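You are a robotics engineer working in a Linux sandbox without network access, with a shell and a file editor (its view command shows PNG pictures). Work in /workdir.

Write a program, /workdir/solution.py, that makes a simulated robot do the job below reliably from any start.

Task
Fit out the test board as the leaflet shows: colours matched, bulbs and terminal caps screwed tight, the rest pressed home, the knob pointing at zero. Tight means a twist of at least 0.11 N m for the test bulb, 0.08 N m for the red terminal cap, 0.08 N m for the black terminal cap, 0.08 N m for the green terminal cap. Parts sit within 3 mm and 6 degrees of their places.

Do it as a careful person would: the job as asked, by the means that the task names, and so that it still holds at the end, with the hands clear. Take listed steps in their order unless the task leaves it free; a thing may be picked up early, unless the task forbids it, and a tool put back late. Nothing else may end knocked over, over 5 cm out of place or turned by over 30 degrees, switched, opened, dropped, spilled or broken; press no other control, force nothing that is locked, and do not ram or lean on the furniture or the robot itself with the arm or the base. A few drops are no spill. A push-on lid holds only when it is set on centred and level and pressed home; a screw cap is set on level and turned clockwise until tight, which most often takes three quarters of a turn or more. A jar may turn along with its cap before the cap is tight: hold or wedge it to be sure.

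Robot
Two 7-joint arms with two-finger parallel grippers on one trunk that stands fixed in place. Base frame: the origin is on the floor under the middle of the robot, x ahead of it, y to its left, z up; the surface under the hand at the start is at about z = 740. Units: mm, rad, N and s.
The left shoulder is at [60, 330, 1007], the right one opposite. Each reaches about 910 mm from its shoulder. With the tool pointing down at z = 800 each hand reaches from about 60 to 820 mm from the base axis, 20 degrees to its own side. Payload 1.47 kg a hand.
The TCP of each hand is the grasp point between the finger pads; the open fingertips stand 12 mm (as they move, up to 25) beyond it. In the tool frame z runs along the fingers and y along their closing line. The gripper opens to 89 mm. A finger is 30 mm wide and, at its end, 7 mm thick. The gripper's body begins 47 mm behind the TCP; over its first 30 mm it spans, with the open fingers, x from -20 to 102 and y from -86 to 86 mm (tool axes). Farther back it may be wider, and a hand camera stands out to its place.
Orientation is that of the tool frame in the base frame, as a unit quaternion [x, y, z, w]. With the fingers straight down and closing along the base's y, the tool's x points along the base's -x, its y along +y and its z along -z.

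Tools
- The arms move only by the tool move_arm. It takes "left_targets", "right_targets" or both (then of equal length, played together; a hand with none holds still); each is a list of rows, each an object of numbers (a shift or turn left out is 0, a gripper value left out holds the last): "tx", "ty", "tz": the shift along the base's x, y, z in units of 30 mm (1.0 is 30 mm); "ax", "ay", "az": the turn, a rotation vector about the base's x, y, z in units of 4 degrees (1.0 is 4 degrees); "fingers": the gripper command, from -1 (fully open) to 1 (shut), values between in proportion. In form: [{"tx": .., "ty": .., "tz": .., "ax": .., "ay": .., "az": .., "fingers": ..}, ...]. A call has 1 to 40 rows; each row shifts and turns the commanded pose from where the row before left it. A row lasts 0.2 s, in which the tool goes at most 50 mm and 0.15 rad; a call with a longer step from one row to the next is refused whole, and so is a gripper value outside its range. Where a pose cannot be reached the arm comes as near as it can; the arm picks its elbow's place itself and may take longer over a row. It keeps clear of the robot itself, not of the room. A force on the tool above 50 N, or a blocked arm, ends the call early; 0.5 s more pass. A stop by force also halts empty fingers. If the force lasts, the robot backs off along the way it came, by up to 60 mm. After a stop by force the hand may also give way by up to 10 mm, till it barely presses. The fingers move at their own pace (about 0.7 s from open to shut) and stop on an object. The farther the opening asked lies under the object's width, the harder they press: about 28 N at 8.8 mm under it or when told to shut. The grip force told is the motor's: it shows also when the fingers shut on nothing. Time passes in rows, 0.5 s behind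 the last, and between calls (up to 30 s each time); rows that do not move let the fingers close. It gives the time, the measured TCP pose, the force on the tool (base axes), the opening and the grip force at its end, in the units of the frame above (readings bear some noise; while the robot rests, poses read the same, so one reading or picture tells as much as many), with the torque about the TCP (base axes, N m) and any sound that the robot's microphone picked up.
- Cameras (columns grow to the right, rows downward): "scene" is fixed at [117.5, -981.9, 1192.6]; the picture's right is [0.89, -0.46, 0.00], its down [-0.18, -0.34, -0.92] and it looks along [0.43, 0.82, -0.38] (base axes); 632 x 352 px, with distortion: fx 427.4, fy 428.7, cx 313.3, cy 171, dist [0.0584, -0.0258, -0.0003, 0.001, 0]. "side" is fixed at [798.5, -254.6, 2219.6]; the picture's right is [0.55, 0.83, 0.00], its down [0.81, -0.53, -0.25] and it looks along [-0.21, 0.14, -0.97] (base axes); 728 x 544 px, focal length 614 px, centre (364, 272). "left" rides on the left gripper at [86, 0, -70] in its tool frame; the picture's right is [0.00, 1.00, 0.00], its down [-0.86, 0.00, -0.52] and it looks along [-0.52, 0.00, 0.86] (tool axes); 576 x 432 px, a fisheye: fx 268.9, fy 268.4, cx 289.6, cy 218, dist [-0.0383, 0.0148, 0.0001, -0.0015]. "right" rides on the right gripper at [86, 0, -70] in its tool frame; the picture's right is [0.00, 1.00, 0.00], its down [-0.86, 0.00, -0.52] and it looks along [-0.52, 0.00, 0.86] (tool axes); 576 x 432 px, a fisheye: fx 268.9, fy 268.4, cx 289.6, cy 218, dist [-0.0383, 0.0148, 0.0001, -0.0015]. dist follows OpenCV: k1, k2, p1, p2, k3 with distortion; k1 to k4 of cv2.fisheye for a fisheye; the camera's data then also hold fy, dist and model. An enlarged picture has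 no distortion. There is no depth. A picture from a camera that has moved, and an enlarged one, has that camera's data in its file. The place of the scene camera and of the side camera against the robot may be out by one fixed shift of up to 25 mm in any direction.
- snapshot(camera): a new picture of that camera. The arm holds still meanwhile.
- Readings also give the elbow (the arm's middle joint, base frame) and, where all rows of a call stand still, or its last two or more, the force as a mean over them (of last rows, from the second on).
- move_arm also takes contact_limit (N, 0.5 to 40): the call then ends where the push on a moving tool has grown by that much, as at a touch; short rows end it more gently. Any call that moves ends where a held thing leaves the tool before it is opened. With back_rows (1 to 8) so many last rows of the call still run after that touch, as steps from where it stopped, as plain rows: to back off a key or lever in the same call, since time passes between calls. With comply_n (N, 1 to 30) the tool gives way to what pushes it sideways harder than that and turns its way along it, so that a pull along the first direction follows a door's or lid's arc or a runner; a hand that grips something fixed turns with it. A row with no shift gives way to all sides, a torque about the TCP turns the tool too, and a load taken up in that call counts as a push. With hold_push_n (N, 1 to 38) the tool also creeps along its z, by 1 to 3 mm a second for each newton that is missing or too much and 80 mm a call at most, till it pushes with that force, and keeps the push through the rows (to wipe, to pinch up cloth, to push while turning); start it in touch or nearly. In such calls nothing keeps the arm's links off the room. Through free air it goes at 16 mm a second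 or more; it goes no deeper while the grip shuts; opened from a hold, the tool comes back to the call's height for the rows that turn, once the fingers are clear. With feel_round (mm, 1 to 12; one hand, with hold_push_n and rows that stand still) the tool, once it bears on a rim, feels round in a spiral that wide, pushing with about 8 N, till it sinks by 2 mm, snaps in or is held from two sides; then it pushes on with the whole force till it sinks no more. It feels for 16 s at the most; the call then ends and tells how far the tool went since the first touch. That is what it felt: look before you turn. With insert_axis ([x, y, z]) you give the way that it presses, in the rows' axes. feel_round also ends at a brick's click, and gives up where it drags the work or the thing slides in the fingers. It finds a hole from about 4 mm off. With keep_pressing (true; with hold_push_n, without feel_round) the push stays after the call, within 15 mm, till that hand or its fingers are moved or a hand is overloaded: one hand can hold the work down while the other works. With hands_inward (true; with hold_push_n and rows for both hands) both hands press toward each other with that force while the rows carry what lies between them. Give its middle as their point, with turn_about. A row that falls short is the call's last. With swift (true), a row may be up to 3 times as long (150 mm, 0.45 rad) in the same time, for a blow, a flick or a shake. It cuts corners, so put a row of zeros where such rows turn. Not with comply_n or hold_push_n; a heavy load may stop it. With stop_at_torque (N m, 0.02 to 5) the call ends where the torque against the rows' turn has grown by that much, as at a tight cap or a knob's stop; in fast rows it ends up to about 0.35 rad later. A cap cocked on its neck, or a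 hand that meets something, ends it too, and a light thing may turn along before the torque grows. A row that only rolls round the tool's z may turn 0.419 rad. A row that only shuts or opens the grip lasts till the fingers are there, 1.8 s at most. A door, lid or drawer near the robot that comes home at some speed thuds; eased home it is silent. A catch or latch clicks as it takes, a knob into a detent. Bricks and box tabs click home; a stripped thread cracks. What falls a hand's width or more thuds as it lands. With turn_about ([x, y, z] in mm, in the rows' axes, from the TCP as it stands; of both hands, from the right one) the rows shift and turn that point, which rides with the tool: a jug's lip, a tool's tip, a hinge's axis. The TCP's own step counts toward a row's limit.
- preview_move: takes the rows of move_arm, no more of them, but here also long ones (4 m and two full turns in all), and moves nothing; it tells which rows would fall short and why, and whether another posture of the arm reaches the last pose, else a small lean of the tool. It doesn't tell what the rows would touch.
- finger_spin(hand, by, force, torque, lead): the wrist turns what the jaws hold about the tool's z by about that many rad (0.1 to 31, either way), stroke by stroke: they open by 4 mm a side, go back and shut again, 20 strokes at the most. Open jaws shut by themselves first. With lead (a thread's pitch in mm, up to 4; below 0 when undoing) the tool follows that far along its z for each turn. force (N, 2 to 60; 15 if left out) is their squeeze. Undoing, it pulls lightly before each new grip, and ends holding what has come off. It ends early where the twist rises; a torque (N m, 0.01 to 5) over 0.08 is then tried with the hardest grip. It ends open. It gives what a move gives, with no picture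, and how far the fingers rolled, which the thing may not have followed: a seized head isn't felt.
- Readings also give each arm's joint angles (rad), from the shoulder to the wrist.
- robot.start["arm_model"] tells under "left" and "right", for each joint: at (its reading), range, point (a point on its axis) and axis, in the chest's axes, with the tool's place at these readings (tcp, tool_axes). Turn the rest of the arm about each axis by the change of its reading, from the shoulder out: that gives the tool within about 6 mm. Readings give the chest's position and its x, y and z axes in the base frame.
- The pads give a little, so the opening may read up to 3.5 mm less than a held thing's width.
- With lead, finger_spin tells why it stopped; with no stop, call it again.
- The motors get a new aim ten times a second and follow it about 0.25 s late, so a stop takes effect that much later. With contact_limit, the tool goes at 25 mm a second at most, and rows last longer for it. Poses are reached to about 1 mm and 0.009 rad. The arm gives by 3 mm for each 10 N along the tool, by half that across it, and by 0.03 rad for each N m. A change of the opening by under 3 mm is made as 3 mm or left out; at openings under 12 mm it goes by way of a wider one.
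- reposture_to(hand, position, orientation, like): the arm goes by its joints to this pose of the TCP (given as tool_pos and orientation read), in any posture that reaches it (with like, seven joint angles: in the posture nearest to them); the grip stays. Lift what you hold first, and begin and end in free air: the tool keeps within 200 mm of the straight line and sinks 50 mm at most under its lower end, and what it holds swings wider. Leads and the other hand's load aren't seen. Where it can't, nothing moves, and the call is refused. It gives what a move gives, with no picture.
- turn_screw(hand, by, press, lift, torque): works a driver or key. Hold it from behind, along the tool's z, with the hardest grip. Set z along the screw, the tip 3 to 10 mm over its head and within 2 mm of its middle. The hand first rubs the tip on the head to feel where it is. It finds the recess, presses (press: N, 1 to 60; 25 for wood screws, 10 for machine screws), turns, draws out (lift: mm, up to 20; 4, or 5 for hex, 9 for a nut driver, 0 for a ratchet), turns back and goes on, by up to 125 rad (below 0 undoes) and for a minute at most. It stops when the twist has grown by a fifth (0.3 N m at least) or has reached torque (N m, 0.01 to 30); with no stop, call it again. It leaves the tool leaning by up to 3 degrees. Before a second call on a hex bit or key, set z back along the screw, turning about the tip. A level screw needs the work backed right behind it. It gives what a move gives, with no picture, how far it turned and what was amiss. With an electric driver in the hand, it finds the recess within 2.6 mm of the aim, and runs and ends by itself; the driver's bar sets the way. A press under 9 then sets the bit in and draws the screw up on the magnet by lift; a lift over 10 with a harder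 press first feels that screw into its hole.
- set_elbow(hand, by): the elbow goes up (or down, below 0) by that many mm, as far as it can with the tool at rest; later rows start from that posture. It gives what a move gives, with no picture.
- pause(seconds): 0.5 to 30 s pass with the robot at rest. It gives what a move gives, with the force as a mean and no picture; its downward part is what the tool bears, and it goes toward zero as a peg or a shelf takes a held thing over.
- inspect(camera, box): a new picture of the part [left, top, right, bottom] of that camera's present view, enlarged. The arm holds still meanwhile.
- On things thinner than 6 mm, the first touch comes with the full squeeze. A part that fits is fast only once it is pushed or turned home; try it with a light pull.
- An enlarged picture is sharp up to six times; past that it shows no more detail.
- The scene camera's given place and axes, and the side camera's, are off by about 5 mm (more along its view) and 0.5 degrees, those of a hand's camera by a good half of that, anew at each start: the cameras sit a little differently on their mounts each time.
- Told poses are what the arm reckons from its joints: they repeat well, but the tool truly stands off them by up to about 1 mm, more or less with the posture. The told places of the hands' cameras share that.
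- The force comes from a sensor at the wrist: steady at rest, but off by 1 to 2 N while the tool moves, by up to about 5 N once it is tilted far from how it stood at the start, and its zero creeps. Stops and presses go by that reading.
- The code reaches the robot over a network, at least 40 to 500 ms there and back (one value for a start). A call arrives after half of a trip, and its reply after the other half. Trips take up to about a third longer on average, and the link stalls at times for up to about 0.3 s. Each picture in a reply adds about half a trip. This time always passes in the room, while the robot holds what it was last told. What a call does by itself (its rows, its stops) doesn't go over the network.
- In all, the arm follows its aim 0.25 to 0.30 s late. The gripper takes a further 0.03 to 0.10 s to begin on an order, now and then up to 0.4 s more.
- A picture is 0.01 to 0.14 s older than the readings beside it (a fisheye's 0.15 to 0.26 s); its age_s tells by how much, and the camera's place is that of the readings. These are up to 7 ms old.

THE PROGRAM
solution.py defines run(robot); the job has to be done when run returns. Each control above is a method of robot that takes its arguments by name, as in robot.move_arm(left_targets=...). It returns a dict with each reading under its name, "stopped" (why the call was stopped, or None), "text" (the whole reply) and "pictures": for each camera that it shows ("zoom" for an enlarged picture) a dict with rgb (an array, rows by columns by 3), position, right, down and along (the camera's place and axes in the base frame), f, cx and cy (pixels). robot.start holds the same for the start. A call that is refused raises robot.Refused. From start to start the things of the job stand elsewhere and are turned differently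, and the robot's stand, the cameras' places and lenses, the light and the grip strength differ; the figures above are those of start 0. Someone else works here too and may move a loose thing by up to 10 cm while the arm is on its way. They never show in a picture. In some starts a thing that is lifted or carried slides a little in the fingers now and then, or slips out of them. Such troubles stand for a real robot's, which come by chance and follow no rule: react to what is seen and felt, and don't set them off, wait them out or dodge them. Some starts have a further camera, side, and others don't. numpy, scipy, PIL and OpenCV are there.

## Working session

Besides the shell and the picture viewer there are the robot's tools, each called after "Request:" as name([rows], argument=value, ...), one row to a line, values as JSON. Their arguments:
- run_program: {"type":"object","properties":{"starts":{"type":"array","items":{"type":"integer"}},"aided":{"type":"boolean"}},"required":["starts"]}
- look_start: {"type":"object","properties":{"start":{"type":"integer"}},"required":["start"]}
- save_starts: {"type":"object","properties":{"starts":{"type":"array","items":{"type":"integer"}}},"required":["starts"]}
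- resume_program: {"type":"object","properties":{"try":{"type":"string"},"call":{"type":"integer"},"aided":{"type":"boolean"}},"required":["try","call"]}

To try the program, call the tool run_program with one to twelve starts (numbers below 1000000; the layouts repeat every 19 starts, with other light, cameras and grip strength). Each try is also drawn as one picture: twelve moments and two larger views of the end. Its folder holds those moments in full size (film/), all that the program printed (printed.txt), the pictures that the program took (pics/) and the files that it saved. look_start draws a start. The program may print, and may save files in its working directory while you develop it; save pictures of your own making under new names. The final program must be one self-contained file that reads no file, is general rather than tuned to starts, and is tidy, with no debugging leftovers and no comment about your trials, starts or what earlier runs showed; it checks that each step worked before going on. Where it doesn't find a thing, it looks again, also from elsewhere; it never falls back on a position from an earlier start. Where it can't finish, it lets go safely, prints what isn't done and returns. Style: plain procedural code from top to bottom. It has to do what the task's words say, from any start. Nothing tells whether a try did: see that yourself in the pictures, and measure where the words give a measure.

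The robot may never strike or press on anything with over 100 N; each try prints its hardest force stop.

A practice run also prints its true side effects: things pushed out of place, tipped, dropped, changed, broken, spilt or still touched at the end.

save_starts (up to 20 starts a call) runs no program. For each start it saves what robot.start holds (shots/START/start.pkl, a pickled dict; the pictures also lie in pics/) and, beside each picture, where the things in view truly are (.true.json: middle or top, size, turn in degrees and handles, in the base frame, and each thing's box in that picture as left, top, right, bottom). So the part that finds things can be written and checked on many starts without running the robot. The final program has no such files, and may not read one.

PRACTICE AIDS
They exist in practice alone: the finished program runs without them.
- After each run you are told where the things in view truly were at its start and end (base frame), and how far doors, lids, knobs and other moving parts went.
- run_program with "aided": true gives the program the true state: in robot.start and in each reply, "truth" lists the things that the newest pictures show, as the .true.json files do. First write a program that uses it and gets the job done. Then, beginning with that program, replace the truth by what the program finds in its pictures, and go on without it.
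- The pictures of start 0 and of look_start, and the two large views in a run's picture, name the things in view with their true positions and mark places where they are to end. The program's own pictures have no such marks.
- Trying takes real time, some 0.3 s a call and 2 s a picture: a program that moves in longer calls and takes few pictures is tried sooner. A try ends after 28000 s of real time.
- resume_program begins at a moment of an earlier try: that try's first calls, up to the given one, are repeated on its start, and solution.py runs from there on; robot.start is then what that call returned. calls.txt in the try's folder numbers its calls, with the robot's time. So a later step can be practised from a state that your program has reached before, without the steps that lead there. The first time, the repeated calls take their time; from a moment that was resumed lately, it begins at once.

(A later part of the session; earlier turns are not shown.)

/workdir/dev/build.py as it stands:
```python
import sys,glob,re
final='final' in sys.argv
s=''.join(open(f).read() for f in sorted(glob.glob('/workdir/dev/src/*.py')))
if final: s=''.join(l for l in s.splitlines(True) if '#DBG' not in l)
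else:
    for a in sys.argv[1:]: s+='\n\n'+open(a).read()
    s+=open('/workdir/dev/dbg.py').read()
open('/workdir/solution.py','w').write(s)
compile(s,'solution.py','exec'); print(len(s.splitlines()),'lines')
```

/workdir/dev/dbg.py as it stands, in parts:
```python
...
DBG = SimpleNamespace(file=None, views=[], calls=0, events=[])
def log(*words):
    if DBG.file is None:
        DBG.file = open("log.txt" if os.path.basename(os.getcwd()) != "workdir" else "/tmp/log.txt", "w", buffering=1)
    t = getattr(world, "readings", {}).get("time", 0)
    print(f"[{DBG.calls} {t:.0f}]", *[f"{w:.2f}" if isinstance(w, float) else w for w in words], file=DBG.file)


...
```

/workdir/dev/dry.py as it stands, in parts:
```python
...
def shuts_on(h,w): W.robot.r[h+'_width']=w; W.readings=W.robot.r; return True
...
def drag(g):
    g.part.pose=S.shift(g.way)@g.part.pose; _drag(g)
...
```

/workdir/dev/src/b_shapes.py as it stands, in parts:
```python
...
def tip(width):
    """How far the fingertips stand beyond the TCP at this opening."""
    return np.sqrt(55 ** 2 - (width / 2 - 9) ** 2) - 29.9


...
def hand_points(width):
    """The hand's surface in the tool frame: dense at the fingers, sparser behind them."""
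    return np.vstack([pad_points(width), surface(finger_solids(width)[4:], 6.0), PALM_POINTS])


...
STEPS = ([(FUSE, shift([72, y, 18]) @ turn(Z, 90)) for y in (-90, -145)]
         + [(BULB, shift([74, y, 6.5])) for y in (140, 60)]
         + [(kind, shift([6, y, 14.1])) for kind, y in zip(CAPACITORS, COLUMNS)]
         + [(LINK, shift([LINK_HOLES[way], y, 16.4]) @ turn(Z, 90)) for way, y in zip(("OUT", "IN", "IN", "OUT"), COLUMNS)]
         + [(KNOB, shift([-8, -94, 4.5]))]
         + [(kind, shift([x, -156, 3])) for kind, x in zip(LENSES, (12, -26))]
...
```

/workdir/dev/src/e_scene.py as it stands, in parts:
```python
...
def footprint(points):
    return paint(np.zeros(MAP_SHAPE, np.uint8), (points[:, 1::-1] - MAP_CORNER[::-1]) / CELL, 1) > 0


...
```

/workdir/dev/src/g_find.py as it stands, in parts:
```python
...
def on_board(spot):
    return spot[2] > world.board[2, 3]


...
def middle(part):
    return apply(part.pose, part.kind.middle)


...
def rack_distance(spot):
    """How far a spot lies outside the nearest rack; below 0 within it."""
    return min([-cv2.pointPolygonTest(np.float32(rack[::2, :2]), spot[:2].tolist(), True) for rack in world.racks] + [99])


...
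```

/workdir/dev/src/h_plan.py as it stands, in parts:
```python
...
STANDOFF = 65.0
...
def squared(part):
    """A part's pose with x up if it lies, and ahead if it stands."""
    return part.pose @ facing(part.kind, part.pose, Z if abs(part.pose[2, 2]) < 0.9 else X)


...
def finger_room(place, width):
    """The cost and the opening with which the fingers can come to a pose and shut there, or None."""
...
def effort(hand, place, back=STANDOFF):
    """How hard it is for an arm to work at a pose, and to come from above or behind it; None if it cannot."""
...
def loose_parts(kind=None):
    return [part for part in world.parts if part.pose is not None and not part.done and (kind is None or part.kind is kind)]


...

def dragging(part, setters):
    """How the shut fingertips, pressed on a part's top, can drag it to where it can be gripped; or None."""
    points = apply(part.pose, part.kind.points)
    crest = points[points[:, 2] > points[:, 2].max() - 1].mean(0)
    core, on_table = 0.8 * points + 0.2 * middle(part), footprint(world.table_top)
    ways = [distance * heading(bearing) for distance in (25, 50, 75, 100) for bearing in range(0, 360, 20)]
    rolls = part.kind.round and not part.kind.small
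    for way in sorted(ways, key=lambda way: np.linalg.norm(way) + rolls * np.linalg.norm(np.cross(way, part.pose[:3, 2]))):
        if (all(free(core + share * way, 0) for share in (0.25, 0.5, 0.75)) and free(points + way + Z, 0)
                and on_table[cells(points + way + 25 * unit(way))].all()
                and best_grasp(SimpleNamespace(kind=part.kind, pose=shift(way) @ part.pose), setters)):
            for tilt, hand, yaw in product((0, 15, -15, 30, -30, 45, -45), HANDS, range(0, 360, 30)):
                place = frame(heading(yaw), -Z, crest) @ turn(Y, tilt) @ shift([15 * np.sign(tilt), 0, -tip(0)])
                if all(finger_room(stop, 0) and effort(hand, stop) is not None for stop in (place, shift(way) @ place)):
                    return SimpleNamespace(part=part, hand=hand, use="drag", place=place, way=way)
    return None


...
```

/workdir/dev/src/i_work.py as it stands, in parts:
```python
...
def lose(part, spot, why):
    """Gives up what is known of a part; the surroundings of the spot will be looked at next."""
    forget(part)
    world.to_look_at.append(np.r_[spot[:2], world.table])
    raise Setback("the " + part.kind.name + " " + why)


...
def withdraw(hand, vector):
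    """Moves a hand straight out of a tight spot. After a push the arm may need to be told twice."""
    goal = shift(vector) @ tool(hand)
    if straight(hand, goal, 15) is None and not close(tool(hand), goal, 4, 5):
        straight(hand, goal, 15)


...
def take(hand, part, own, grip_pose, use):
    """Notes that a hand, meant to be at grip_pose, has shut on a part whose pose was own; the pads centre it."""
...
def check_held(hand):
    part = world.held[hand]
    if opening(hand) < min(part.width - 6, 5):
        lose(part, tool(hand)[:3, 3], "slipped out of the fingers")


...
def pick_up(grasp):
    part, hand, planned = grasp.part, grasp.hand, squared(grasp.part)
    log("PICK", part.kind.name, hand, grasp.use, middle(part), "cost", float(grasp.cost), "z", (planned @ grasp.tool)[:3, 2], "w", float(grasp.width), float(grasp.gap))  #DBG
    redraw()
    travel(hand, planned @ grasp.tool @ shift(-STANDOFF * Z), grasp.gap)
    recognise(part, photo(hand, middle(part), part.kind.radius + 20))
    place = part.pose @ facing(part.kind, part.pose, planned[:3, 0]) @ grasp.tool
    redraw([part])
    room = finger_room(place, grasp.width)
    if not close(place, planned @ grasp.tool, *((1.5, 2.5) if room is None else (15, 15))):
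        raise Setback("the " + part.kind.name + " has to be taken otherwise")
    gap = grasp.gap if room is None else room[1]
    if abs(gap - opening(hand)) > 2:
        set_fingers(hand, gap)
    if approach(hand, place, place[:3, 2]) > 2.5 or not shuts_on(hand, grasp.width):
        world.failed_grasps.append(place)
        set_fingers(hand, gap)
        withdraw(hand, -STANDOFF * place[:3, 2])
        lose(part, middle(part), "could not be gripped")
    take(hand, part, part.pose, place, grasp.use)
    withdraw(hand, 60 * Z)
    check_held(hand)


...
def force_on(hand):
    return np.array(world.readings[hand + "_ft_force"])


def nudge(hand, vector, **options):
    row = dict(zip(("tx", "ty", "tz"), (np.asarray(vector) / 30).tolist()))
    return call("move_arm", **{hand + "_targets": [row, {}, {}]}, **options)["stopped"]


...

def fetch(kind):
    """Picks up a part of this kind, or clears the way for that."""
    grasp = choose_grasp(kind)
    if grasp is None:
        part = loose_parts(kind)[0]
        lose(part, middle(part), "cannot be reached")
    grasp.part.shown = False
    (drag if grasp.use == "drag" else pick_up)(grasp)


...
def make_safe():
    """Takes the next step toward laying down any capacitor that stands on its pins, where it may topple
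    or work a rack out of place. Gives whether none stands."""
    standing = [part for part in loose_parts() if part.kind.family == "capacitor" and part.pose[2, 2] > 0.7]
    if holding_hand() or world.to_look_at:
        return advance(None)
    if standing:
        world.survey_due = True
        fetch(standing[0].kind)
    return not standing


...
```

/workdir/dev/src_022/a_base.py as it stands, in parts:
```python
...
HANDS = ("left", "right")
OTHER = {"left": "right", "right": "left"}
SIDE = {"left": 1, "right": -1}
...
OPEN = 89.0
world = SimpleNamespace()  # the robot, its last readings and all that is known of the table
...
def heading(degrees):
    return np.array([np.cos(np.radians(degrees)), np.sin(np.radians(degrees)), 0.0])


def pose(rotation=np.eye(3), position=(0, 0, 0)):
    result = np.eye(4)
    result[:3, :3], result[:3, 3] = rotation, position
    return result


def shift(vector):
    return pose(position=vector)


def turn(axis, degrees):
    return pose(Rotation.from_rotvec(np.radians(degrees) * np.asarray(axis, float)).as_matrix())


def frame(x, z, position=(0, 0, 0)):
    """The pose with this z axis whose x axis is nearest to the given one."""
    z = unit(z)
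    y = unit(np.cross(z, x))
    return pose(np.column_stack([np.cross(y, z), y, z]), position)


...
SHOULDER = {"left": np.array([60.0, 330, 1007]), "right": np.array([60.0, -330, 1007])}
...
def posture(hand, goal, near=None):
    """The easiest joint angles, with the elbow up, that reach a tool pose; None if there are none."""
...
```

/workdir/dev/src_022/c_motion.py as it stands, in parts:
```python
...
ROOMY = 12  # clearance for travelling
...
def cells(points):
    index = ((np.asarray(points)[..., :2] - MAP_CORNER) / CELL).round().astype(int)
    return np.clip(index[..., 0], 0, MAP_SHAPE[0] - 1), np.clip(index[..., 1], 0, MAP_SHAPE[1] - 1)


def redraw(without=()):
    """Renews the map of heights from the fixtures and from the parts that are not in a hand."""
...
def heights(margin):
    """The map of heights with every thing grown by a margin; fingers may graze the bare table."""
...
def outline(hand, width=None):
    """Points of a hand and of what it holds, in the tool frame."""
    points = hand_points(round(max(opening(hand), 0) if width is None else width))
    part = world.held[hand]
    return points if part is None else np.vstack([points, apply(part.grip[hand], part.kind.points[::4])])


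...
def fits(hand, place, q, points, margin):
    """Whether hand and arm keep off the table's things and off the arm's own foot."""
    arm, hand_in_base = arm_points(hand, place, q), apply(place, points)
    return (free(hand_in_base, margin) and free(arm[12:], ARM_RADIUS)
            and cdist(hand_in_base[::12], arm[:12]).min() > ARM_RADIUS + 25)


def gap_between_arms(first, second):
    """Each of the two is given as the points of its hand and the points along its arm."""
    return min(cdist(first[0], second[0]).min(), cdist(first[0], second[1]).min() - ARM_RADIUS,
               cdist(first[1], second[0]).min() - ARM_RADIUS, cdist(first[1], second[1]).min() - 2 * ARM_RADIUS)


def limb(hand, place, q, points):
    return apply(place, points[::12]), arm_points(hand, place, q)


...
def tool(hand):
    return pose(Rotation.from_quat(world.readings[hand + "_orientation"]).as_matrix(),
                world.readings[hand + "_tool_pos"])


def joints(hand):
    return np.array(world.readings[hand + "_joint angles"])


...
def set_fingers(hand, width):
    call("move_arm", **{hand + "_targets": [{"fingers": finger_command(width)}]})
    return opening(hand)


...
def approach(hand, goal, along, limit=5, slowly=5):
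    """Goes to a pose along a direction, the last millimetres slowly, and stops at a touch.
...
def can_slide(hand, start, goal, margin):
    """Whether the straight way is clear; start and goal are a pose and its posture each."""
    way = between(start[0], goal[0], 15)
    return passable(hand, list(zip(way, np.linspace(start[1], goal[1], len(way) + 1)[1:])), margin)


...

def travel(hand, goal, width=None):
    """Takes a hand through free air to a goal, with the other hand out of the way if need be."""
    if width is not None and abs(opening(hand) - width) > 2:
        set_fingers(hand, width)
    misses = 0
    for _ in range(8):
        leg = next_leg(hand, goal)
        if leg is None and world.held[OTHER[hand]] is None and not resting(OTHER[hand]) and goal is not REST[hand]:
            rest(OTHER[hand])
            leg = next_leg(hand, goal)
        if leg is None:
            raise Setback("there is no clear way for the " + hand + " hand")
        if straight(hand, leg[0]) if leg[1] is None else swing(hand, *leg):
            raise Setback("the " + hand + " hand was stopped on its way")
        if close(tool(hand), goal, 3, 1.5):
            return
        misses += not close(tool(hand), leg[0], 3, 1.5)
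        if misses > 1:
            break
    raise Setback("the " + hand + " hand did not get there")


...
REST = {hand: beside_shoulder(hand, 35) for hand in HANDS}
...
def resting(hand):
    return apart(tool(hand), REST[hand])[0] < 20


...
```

```bash
cd /workdir; python3 - <<'E'
p='dev/src/h_plan.py'; s=open(p).read()
s=s.replace('''def dragging(part, setters):''','''def pressing(spot):
    """Tool poses in which the shut fingertips bear on a spot, the upright ones first."""
    for tilt, yaw in product((0, 15, -15, 30, -30, 45, -45), range(0, 360, 30)):
        yield frame(heading(yaw), -Z, spot) @ turn(Y, tilt) @ shift([15 * np.sign(tilt), 0, -tip(0)])


def steadying(grasp):
    """How the other hand can hold down the rack on which a part stands while this grasp takes it; or None."""
    hand, part, taking = OTHER[grasp.hand], grasp.part, squared(grasp.part) @ grasp.tool
    taker = [limb(grasp.hand, stop, posture(grasp.hand, taking), hand_points(round(OPEN)))
             for stop in (taking, shift(STANDOFF * Z) @ taking)]
    rack = min((rack[1::2].mean(0) for rack in world.racks), key=lambda top: np.linalg.norm(top - middle(part)))
    for share in (0.2, 0, -0.2):
        for place in pressing(rack + share * (middle(part) - rack) * [1, 1, 0]):
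            if (finger_room(shift(3 * Z) @ place, 0) and effort(hand, place) is not None and all(
                    gap_between_arms(limb(hand, place, posture(hand, place), hand_points(0)), other) > 55 for other in taker)):
                return place
    return None


def dragging(part, setters):''')
s=s.replace('''            for tilt, hand, yaw in product((0, 15, -15, 30, -30, 45, -45), HANDS, range(0, 360, 30)):
                place = frame(heading(yaw), -Z, crest) @ turn(Y, tilt) @ shift([15 * np.sign(tilt), 0, -tip(0)])
''','''            for place, hand in product(pressing(crest), HANDS):
''')
open(p,'w').write(s)
p='dev/src/i_work.py'; s=open(p).read()
s=s.replace('''    if approach(hand, place, place[:3, 2]) > 2.5 or not shuts_on(hand, grasp.width):
        world.failed_grasps.append(place)
        set_fingers(hand, gap)
        withdraw(hand, -STANDOFF * place[:3, 2])
        lose(part, middle(part), "could not be gripped")
    take(hand, part, part.pose, place, grasp.use)
    withdraw(hand, 60 * Z)
    check_held(hand)
''','''    unladen, spot = force_on(hand)[2], middle(part)
    if approach(hand, place, place[:3, 2]) < 2.5 and shuts_on(hand, grasp.width):
        take(hand, part, part.pose, place, grasp.use)
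        withdraw(hand, 60 * Z)
        check_held(hand)
        if force_on(hand)[2] > unladen - 6 and tool(hand)[2, 3] > place[2, 3] + 40:
            return
        approach(hand, place, -Z)  # it is stuck
    world.failed_grasps.append(place)
    set_fingers(hand, gap)
    withdraw(hand, -STANDOFF * place[:3, 2])
    lose(part, spot, "could not be picked up")


def pull_out(grasp):
    """Picks up a part that stands on a rack while the other hand holds the rack down."""
    redraw()
    hand, place = OTHER[grasp.hand], steadying(grasp)
    log("HOLD", None if place is None else place[:3, 2:].T)  #DBG
    if place is None:
        return pick_up(grasp)
    travel(hand, shift(STANDOFF * Z) @ place, 0)
    try:
        approach(hand, shift(-5 * Z) @ place, -Z, slowly=9)
        nudge(hand, -14 * Z)
        pick_up(grasp)
    finally:
        withdraw(hand, STANDOFF * Z)
''')
s=s.replace('''    (drag if grasp.use == "drag" else pick_up)(grasp)
''','''    if grasp.use == "drag":
        drag(grasp)
    elif on_its_pins(grasp.part) and rack_distance(middle(grasp.part)) < 45:
        pull_out(grasp)
    else:
        pick_up(grasp)
''')
s=s.replace('''def fetch(kind):''','''def on_its_pins(part):
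    return part.kind.family == "capacitor" and part.pose[2, 2] > 0.7 and not on_board(part.pose[:3, 3])


def fetch(kind):''')
s=s.replace('''standing = [part for part in loose_parts() if part.kind.family == "capacitor" and part.pose[2, 2] > 0.7]''','''standing = list(filter(on_its_pins, loose_parts()))''')
open(p,'w').write(s)
E
export OMP_NUM_THREADS=1; python3 dev/build.py; python3 dev/dry.py 14 12; grep -E "HOLD|PICK|SETB" /tmp/dry14.txt | head -5
cat > dev/e6.py <<'E'
# recovery test: each part is dropped once on purpose, soon after it is lifted
_pick_up = pick_up
DROPPED = set()
RNG = np.random.default_rng(5)


def pick_up(grasp):
    _pick_up(grasp)
    hand, name = grasp.hand, grasp.part.kind.name
    if name not in DROPPED:
        DROPPED.add(name)
        for _ in range(30):
            spot = np.r_[RNG.uniform(400, 680), RNG.uniform(-420, 420), world.table]
            if heights(50)[cells(spot)] > world.table + 51 or not footprint(world.table_top + 0)[cells(spot * [1, 1.25, 1])]:
                continue
            place = frame(spot - SHOULDER[hand], -Z, spot + RNG.uniform(70, 95) * Z) @ turn(heading(RNG.uniform(0, 360)), RNG.uniform(15, 55))
            q = posture(hand, place)
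            if q is not None and fits(hand, place, q, outline(hand), ROOMY):
                travel(hand, place)
                break
        set_fingers(hand, 80)
        log("DROP", name, tool(hand)[:3, 3])
        lose(grasp.part, tool(hand)[:3, 3], "was dropped on purpose")


_run = run
_begin = begin


def begin(robot):
    _begin(robot)
    world.steps = [STEPS[k] for k in (0, 8, 12, 13, 14, 15, 16, 17)]
E
python3 dev/build.py
```

```text
2270 lines
Setback: there is no clear way for the right hand
Setback: there is no clear way for the right hand
Setback: there is no clear way for the right hand
Setback: there is no clear way for the right hand
Setback: there is no clear way for the right hand
Setback: there is no clear way for the right hand
Setback: there is no clear way for the right hand
Setback: there is no clear way for the right hand
Setback: there is no clear way for the right hand
Setback: there is no clear way for the right hand
Setback: there is no clear way for the right hand
Setback: there is no clear way for the right hand
Setback: there is no clear way for the right hand
Setback: there is no clear way for the right hand
Setback: there is no clear way for the right hand
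Setback: there is no clear way for the right hand
Setback: there is no clear way for the right hand
Setback: there is no clear way for the right hand
Setback: there is no clear way for the right hand
Setback: there is no clear way for the right hand
Setback: there is no clear way for the right hand
Setback: there is no clear way for the right hand
Setback: there is no clear way for the right hand
Setback: there is no clear way for the right hand
Setback: there is no clear way for the right hand
Setback: there is no clear way for the right hand
Setback: there is no clear way for the right hand
Setback: there is no clear way for the right hand
Setback: there is no clear way for the right hand
Setback: there is no clear way for the right hand
Setback: there is no clear way for the right hand
Setback: there is no clear way for the right hand
Setback: there is no clear way for the right hand
Setback: there is no clear way for the right hand
Setback: there is no clear way for the right hand
Setback: there is no clear way for the right hand
Setback: there is no clear way for the right hand
Setback: there is no clear way for the right hand
Setback: there is no clear way for the right hand
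Setback: there is no clear way for the right hand
Setback: there is no clear way for the right hand
Setback: there is no clear way for the right hand
Setback: there is no clear way for the right hand
Setback: there is no clear way for the right hand
Setback: there is no clear way for the right hand
Setback: there is no clear way for the right hand
Setback: there is no clear way for the right hand
Setback: there is no clear way for the right hand
Setback: there is no clear way for the right hand
Setback: there is no clear way for the right hand
Setback: there is no clear way for the right hand
Setback: there is no clear way for the right hand
Setback: there is no clear way for the right hand
Setback: there is no clear way for the right hand
Setback: there is no clear way for the right hand
Setback: there is no clear way for the right hand
Setback: there is no clear way for the right hand
Setback: there is no clear way for the right hand
Setback: there is no clear way for the right hand
Setback: there is no clear way for the right hand
Setback: there is no clear way for the right hand
Setback: there is no clear way for the right hand
Setback: there is no clear way for the right hand
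Setback: there is no clear way for the right hand
Setback: there is no clear way for the right hand
Setback: there is no clear way for the right hand
Setback: there is no clear way for the right hand
Setback: there is no clear way for the right hand
Setback: there is no clear way for the right hand
Setback: there is no clear way for the right hand
Setback: there is no clear way for the right hand
Setback: there is no clear way for the right hand
Setback: there is no clear way for the right hand
Setback: there is no clear way for the right hand
Setback: there is no clear way for the right hand
Setback: there is no clear way for the right hand
Setback: there is no clear way for the right hand
Setback: there is no clear way for the right hand
Setback: there is no clear way for the right hand
Setback: there is no clear way for the right hand
Setback: there is no clear way for the right hand
Setback: there is no clear way for the right hand
Setback: there is no clear way for the right hand
Setback: there is no clear way for the right hand
Setback: there is no clear way for the right hand
Setback: there is no clear way for the right hand
Setback: there is no clear way for the right hand
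Setback: there is no clear way for the right hand
Setback: there is no clear way for the right hand
Setback: there is no clear way for the right hand
Setback: there is no clear way for the right hand
Setback: there is no clear way for the right hand
Setback: there is no clear way for the right hand
Setback: there is no clear way for the right hand
Setback: there is no clear way for the right hand
Setback: there is no clear way for the right hand
Setback: there is no clear way for the right hand
Setback: there is no clear way for the right hand
Setback: there is no clear way for the right hand
Setback: there is no clear way for the right hand
Setback: there is no clear way for the right hand
Setback: there is no clear way for the right hand
Setback: there is no clear way for the right hand
Setback: there is no clear way for the right hand
Setback: there is no clear way for the right hand
Setback: there is no clear way for the right hand
Setback: there is no clear way for the right hand
Setback: there is no clear way for the right hand
Setback: there is no clear way for the right hand
Setback: there is no clear way for the right hand
Setback: there is no clear way for the right hand
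Setback: there is no clear way for the right hand
Setback: there is no clear way for the right hand
Setback: there is no clear way for the right hand
Setback: there is no clear way for the right hand
Setback: there is no clear way for the right hand
Setback: there is no clear way for the right hand
Setback: there is no clear way for the right hand
Setback: there is no clear way for the right hand
Setback: there is no clear way for the right hand
Setback: there is no clear way for the right hand
Setback: there is no clear way for the right hand
Setback: there is no clear way for the right hand
Setback: there is no clear way for the right hand
Setback: there is no clear way for the right hand
Setback: there is no clear way for the right hand
Setback: there is no clear way for the right hand
Setback: there is no clear way for the right hand
Setback: there is no clear way for the right hand
Setback: there is no clear way for the right hand
Setback: there is no clear way for the right hand
Setback: there is no clear way for the right hand
Setback: there is no clear way for the right hand
Setback: there is no clear way for the right hand
Setback: there is no clear way for the right hand
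Setback: there is no clear way for the right hand
Setback: there is no clear way for the right hand
Setback: there is no clear way for the right hand
Setback: there is no clear way for the right hand
Setback: there is no clear way for the right hand
Setback: there is no clear way for the right hand
Setback: there is no clear way for the right hand
Setback: there is no clear way for the right hand
Setback: there is no clear way for the right hand
Setback: there is no clear way for the right hand
Setback: there is no clear way for the right hand
Setback: there is no clear way for the right hand
Setback: there is no clear way for the right hand
Setback: there is no clear way for the right hand
Setback: there is no clear way for the right hand
Setback: there is no clear way for the right hand
Setback: there is no clear way for the right hand
Setback: there is no clear way for the right hand
Setback: there is no clear way for the right hand
Setback: there is no clear way for the right hand
Setback: there is no clear way for the right hand
Setback: there is no clear way for the right hand
Setback: there is no clear way for the right hand
Setback: there is no clear way for the right hand
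Setback: there is no clear way for the right hand
Setback: there is no clear way for the right hand
Setback: there is no clear way for the right hand
Setback: there is no clear way for the right hand
Setback: there is no clear way for the right hand
Setback: there is no clear way for the right hand
Setback: there is no clear way for the right hand
Setback: there is no clear way for the right hand
Setback: there is no clear way for the right hand
Setback: there is no clear way for the right hand
Setback: there is no clear way for the right hand
Setback: there is no clear way for the right hand
Setback: there is no clear way for the right hand
Setback: there is no clear way for the right hand
Setback: there is no clear way for the right hand
Setback: there is no clear way for the right hand
Setback: there is no clear way for the right hand
Setback: there is no clear way for the right hand
Setback: there is no clear way for the right hand
Setback: there is no clear way for the right hand
Setback: there is no clear way for the right hand
Setback: there is no clear way for the right hand
Setback: there is no clear way for the right hand
Setback: there is no clear way for the right hand
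Setback: there is no clear way for the right hand
Setback: there is no clear way for the right hand
Setback: there is no clear way for the right hand
Setback: there is no clear way for the right hand
Setback: there is no clear way for the right hand
Setback: there is no clear way for the right hand
Setback: there is no clear way for the right hand
Setback: there is no clear way for the right hand
Setback: there is no clear way for the right hand
Setback: there is no clear way for the right hand
Setback: there is no clear way for the right hand
Setback: there is no clear way for the right hand
Setback: there is no clear way for the right hand
Setback: there is no clear way for the right hand
Setback: there is no clear way for the right hand
Setback: there is no clear way for the right hand
Setback: there is no clear way for the right hand
Setback: there is no clear way for the right hand
Setback: there is no clear way for the right hand
Setback: there is no clear way for the right hand
Setback: there is no clear way for the right hand
Setback: there is no clear way for the right hand
Setback: there is no clear way for the right hand
Setback: there is no clear way for the right hand
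Setback: there is no clear way for the right hand
Setback: there is no clear way for the right hand
Setback: there is no clear way for the right hand
Setback: there is no clear way for the right hand
Setback: there is no clear way for the right hand
Setback: there is no clear way for the right hand
Setback: there is no clear way for the right hand
Setback: there is no clear way for the right hand
Setback: there is no clear way for the right hand
Setback: there is no clear way for the right hand
Setback: there is no clear way for the right hand
Setback: there is no clear way for the right hand
Setback: there is no clear way for the right hand
Setback: there is no clear way for the right hand
Setback: there is no clear way for the right hand
Setback: there is no clear way for the right hand
Setback: there is no clear way for the right hand
Setback: there is no clear way for the right hand
Setback: there is no clear way for the right hand
Setback: there is no clear way for the right hand
Setback: there is no clear way for the right hand
Setback: there is no clear way for the right hand
Setback: there is no clear way for the right hand
Setback: there is no clear way for the right hand
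Setback: there is no clear way for the right hand
Setback: there is no clear way for the right hand
Setback: there is no clear way for the right hand
Setback: there is no clear way for the right hand
Setback: there is no clear way for the right hand
Setback: there is no clear way for the right hand
Setback: there is no clear way for the right hand
Setback: there is no clear way for the right hand
Setback: there is no clear way for the right hand
Setback: there is no clear way for the right hand
Setback: there is no clear way for the right hand
Setback: there is no clear way for the right hand
Setback: there is no clear way for the right hand
Setback: there is no clear way for the right hand
Setback: there is no clear way for the right hand
Setback: there is no clear way for the right hand
Setback: there is no clear way for the right hand
Setback: there is no clear way for the right hand
Setback: there is no clear way for the right hand
Setback: there is no clear way for the right hand
Setback: there is no clear way for the right hand
Setback: there is no clear way for the right hand
Setback: there is no clear way for the right hand
Setback: there is no clear way for the right hand
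Setback: there is no clear way for the right hand
Setback: there is no clear way for the right hand
Setback: there is no clear way for the right hand
Setback: there is no clear way for the right hand
Setback: there is no clear way for the right hand
Setback: there is no clear way for the right hand
Setback: there is no clear way for the right hand
Setback: there is no clear way for the right hand
Setback: there is no clear way for the right hand
Setback: there is no clear way for the right hand
Setback: there is no clear way for the right hand
Setback: there is no clear way for the right hand
Setback: there is no clear way for the right hand
Setback: there is no clear way for the right hand
Setback: there is no clear way for the right hand
Setback: there is no clear way for the right hand
Setback: there is no clear way for the right hand
Setback: there is no clear way for the right hand
Setback: there is no clear way for the right hand
Setback: there is no clear way for the right hand
Setback: there is no clear way for the right hand
Setback: there is no clear way for the right hand
Setback: there is no clear way for the right hand
Setback: there is no clear way for the right hand
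Setback: there is no clear way for the right hand
Setback: there is no clear way for the right hand
Setback: there is no clear way for the right hand
Setback: there is no clear way for the right hand
Setback: there is no clear way for the right hand
Setback: there is no clear way for the right hand
14 calls 13 time 39 cpu 235 ['fuse', 'fuse', 'bulb', 'bulb', 'black capacitor', 'yellow capacitor', 'blue capacitor', 'red capacitor', 'link', 'link', 'link', 'link', 'knob', 'orange lens', 'green lens', 'red terminal cap', 'black terminal cap', 'green terminal cap']
Setback: the link had to be dragged free
12 calls 363 time 926 cpu 32 []
[0 0] HOLD [[  0.71   0.    -0.71]
[5 15] PICK black capacitor left axial [658.09 262.04 774.43] cost 0.42 z [-0.    0.01 -1.  ] w 25.00 43.00
[11 28] SETBACK there is no clear way for the right hand
[11 28] SETBACK there is no clear way for the right hand
[11 28] SETBACK there is no clear way for the right hand
2270 lines
```

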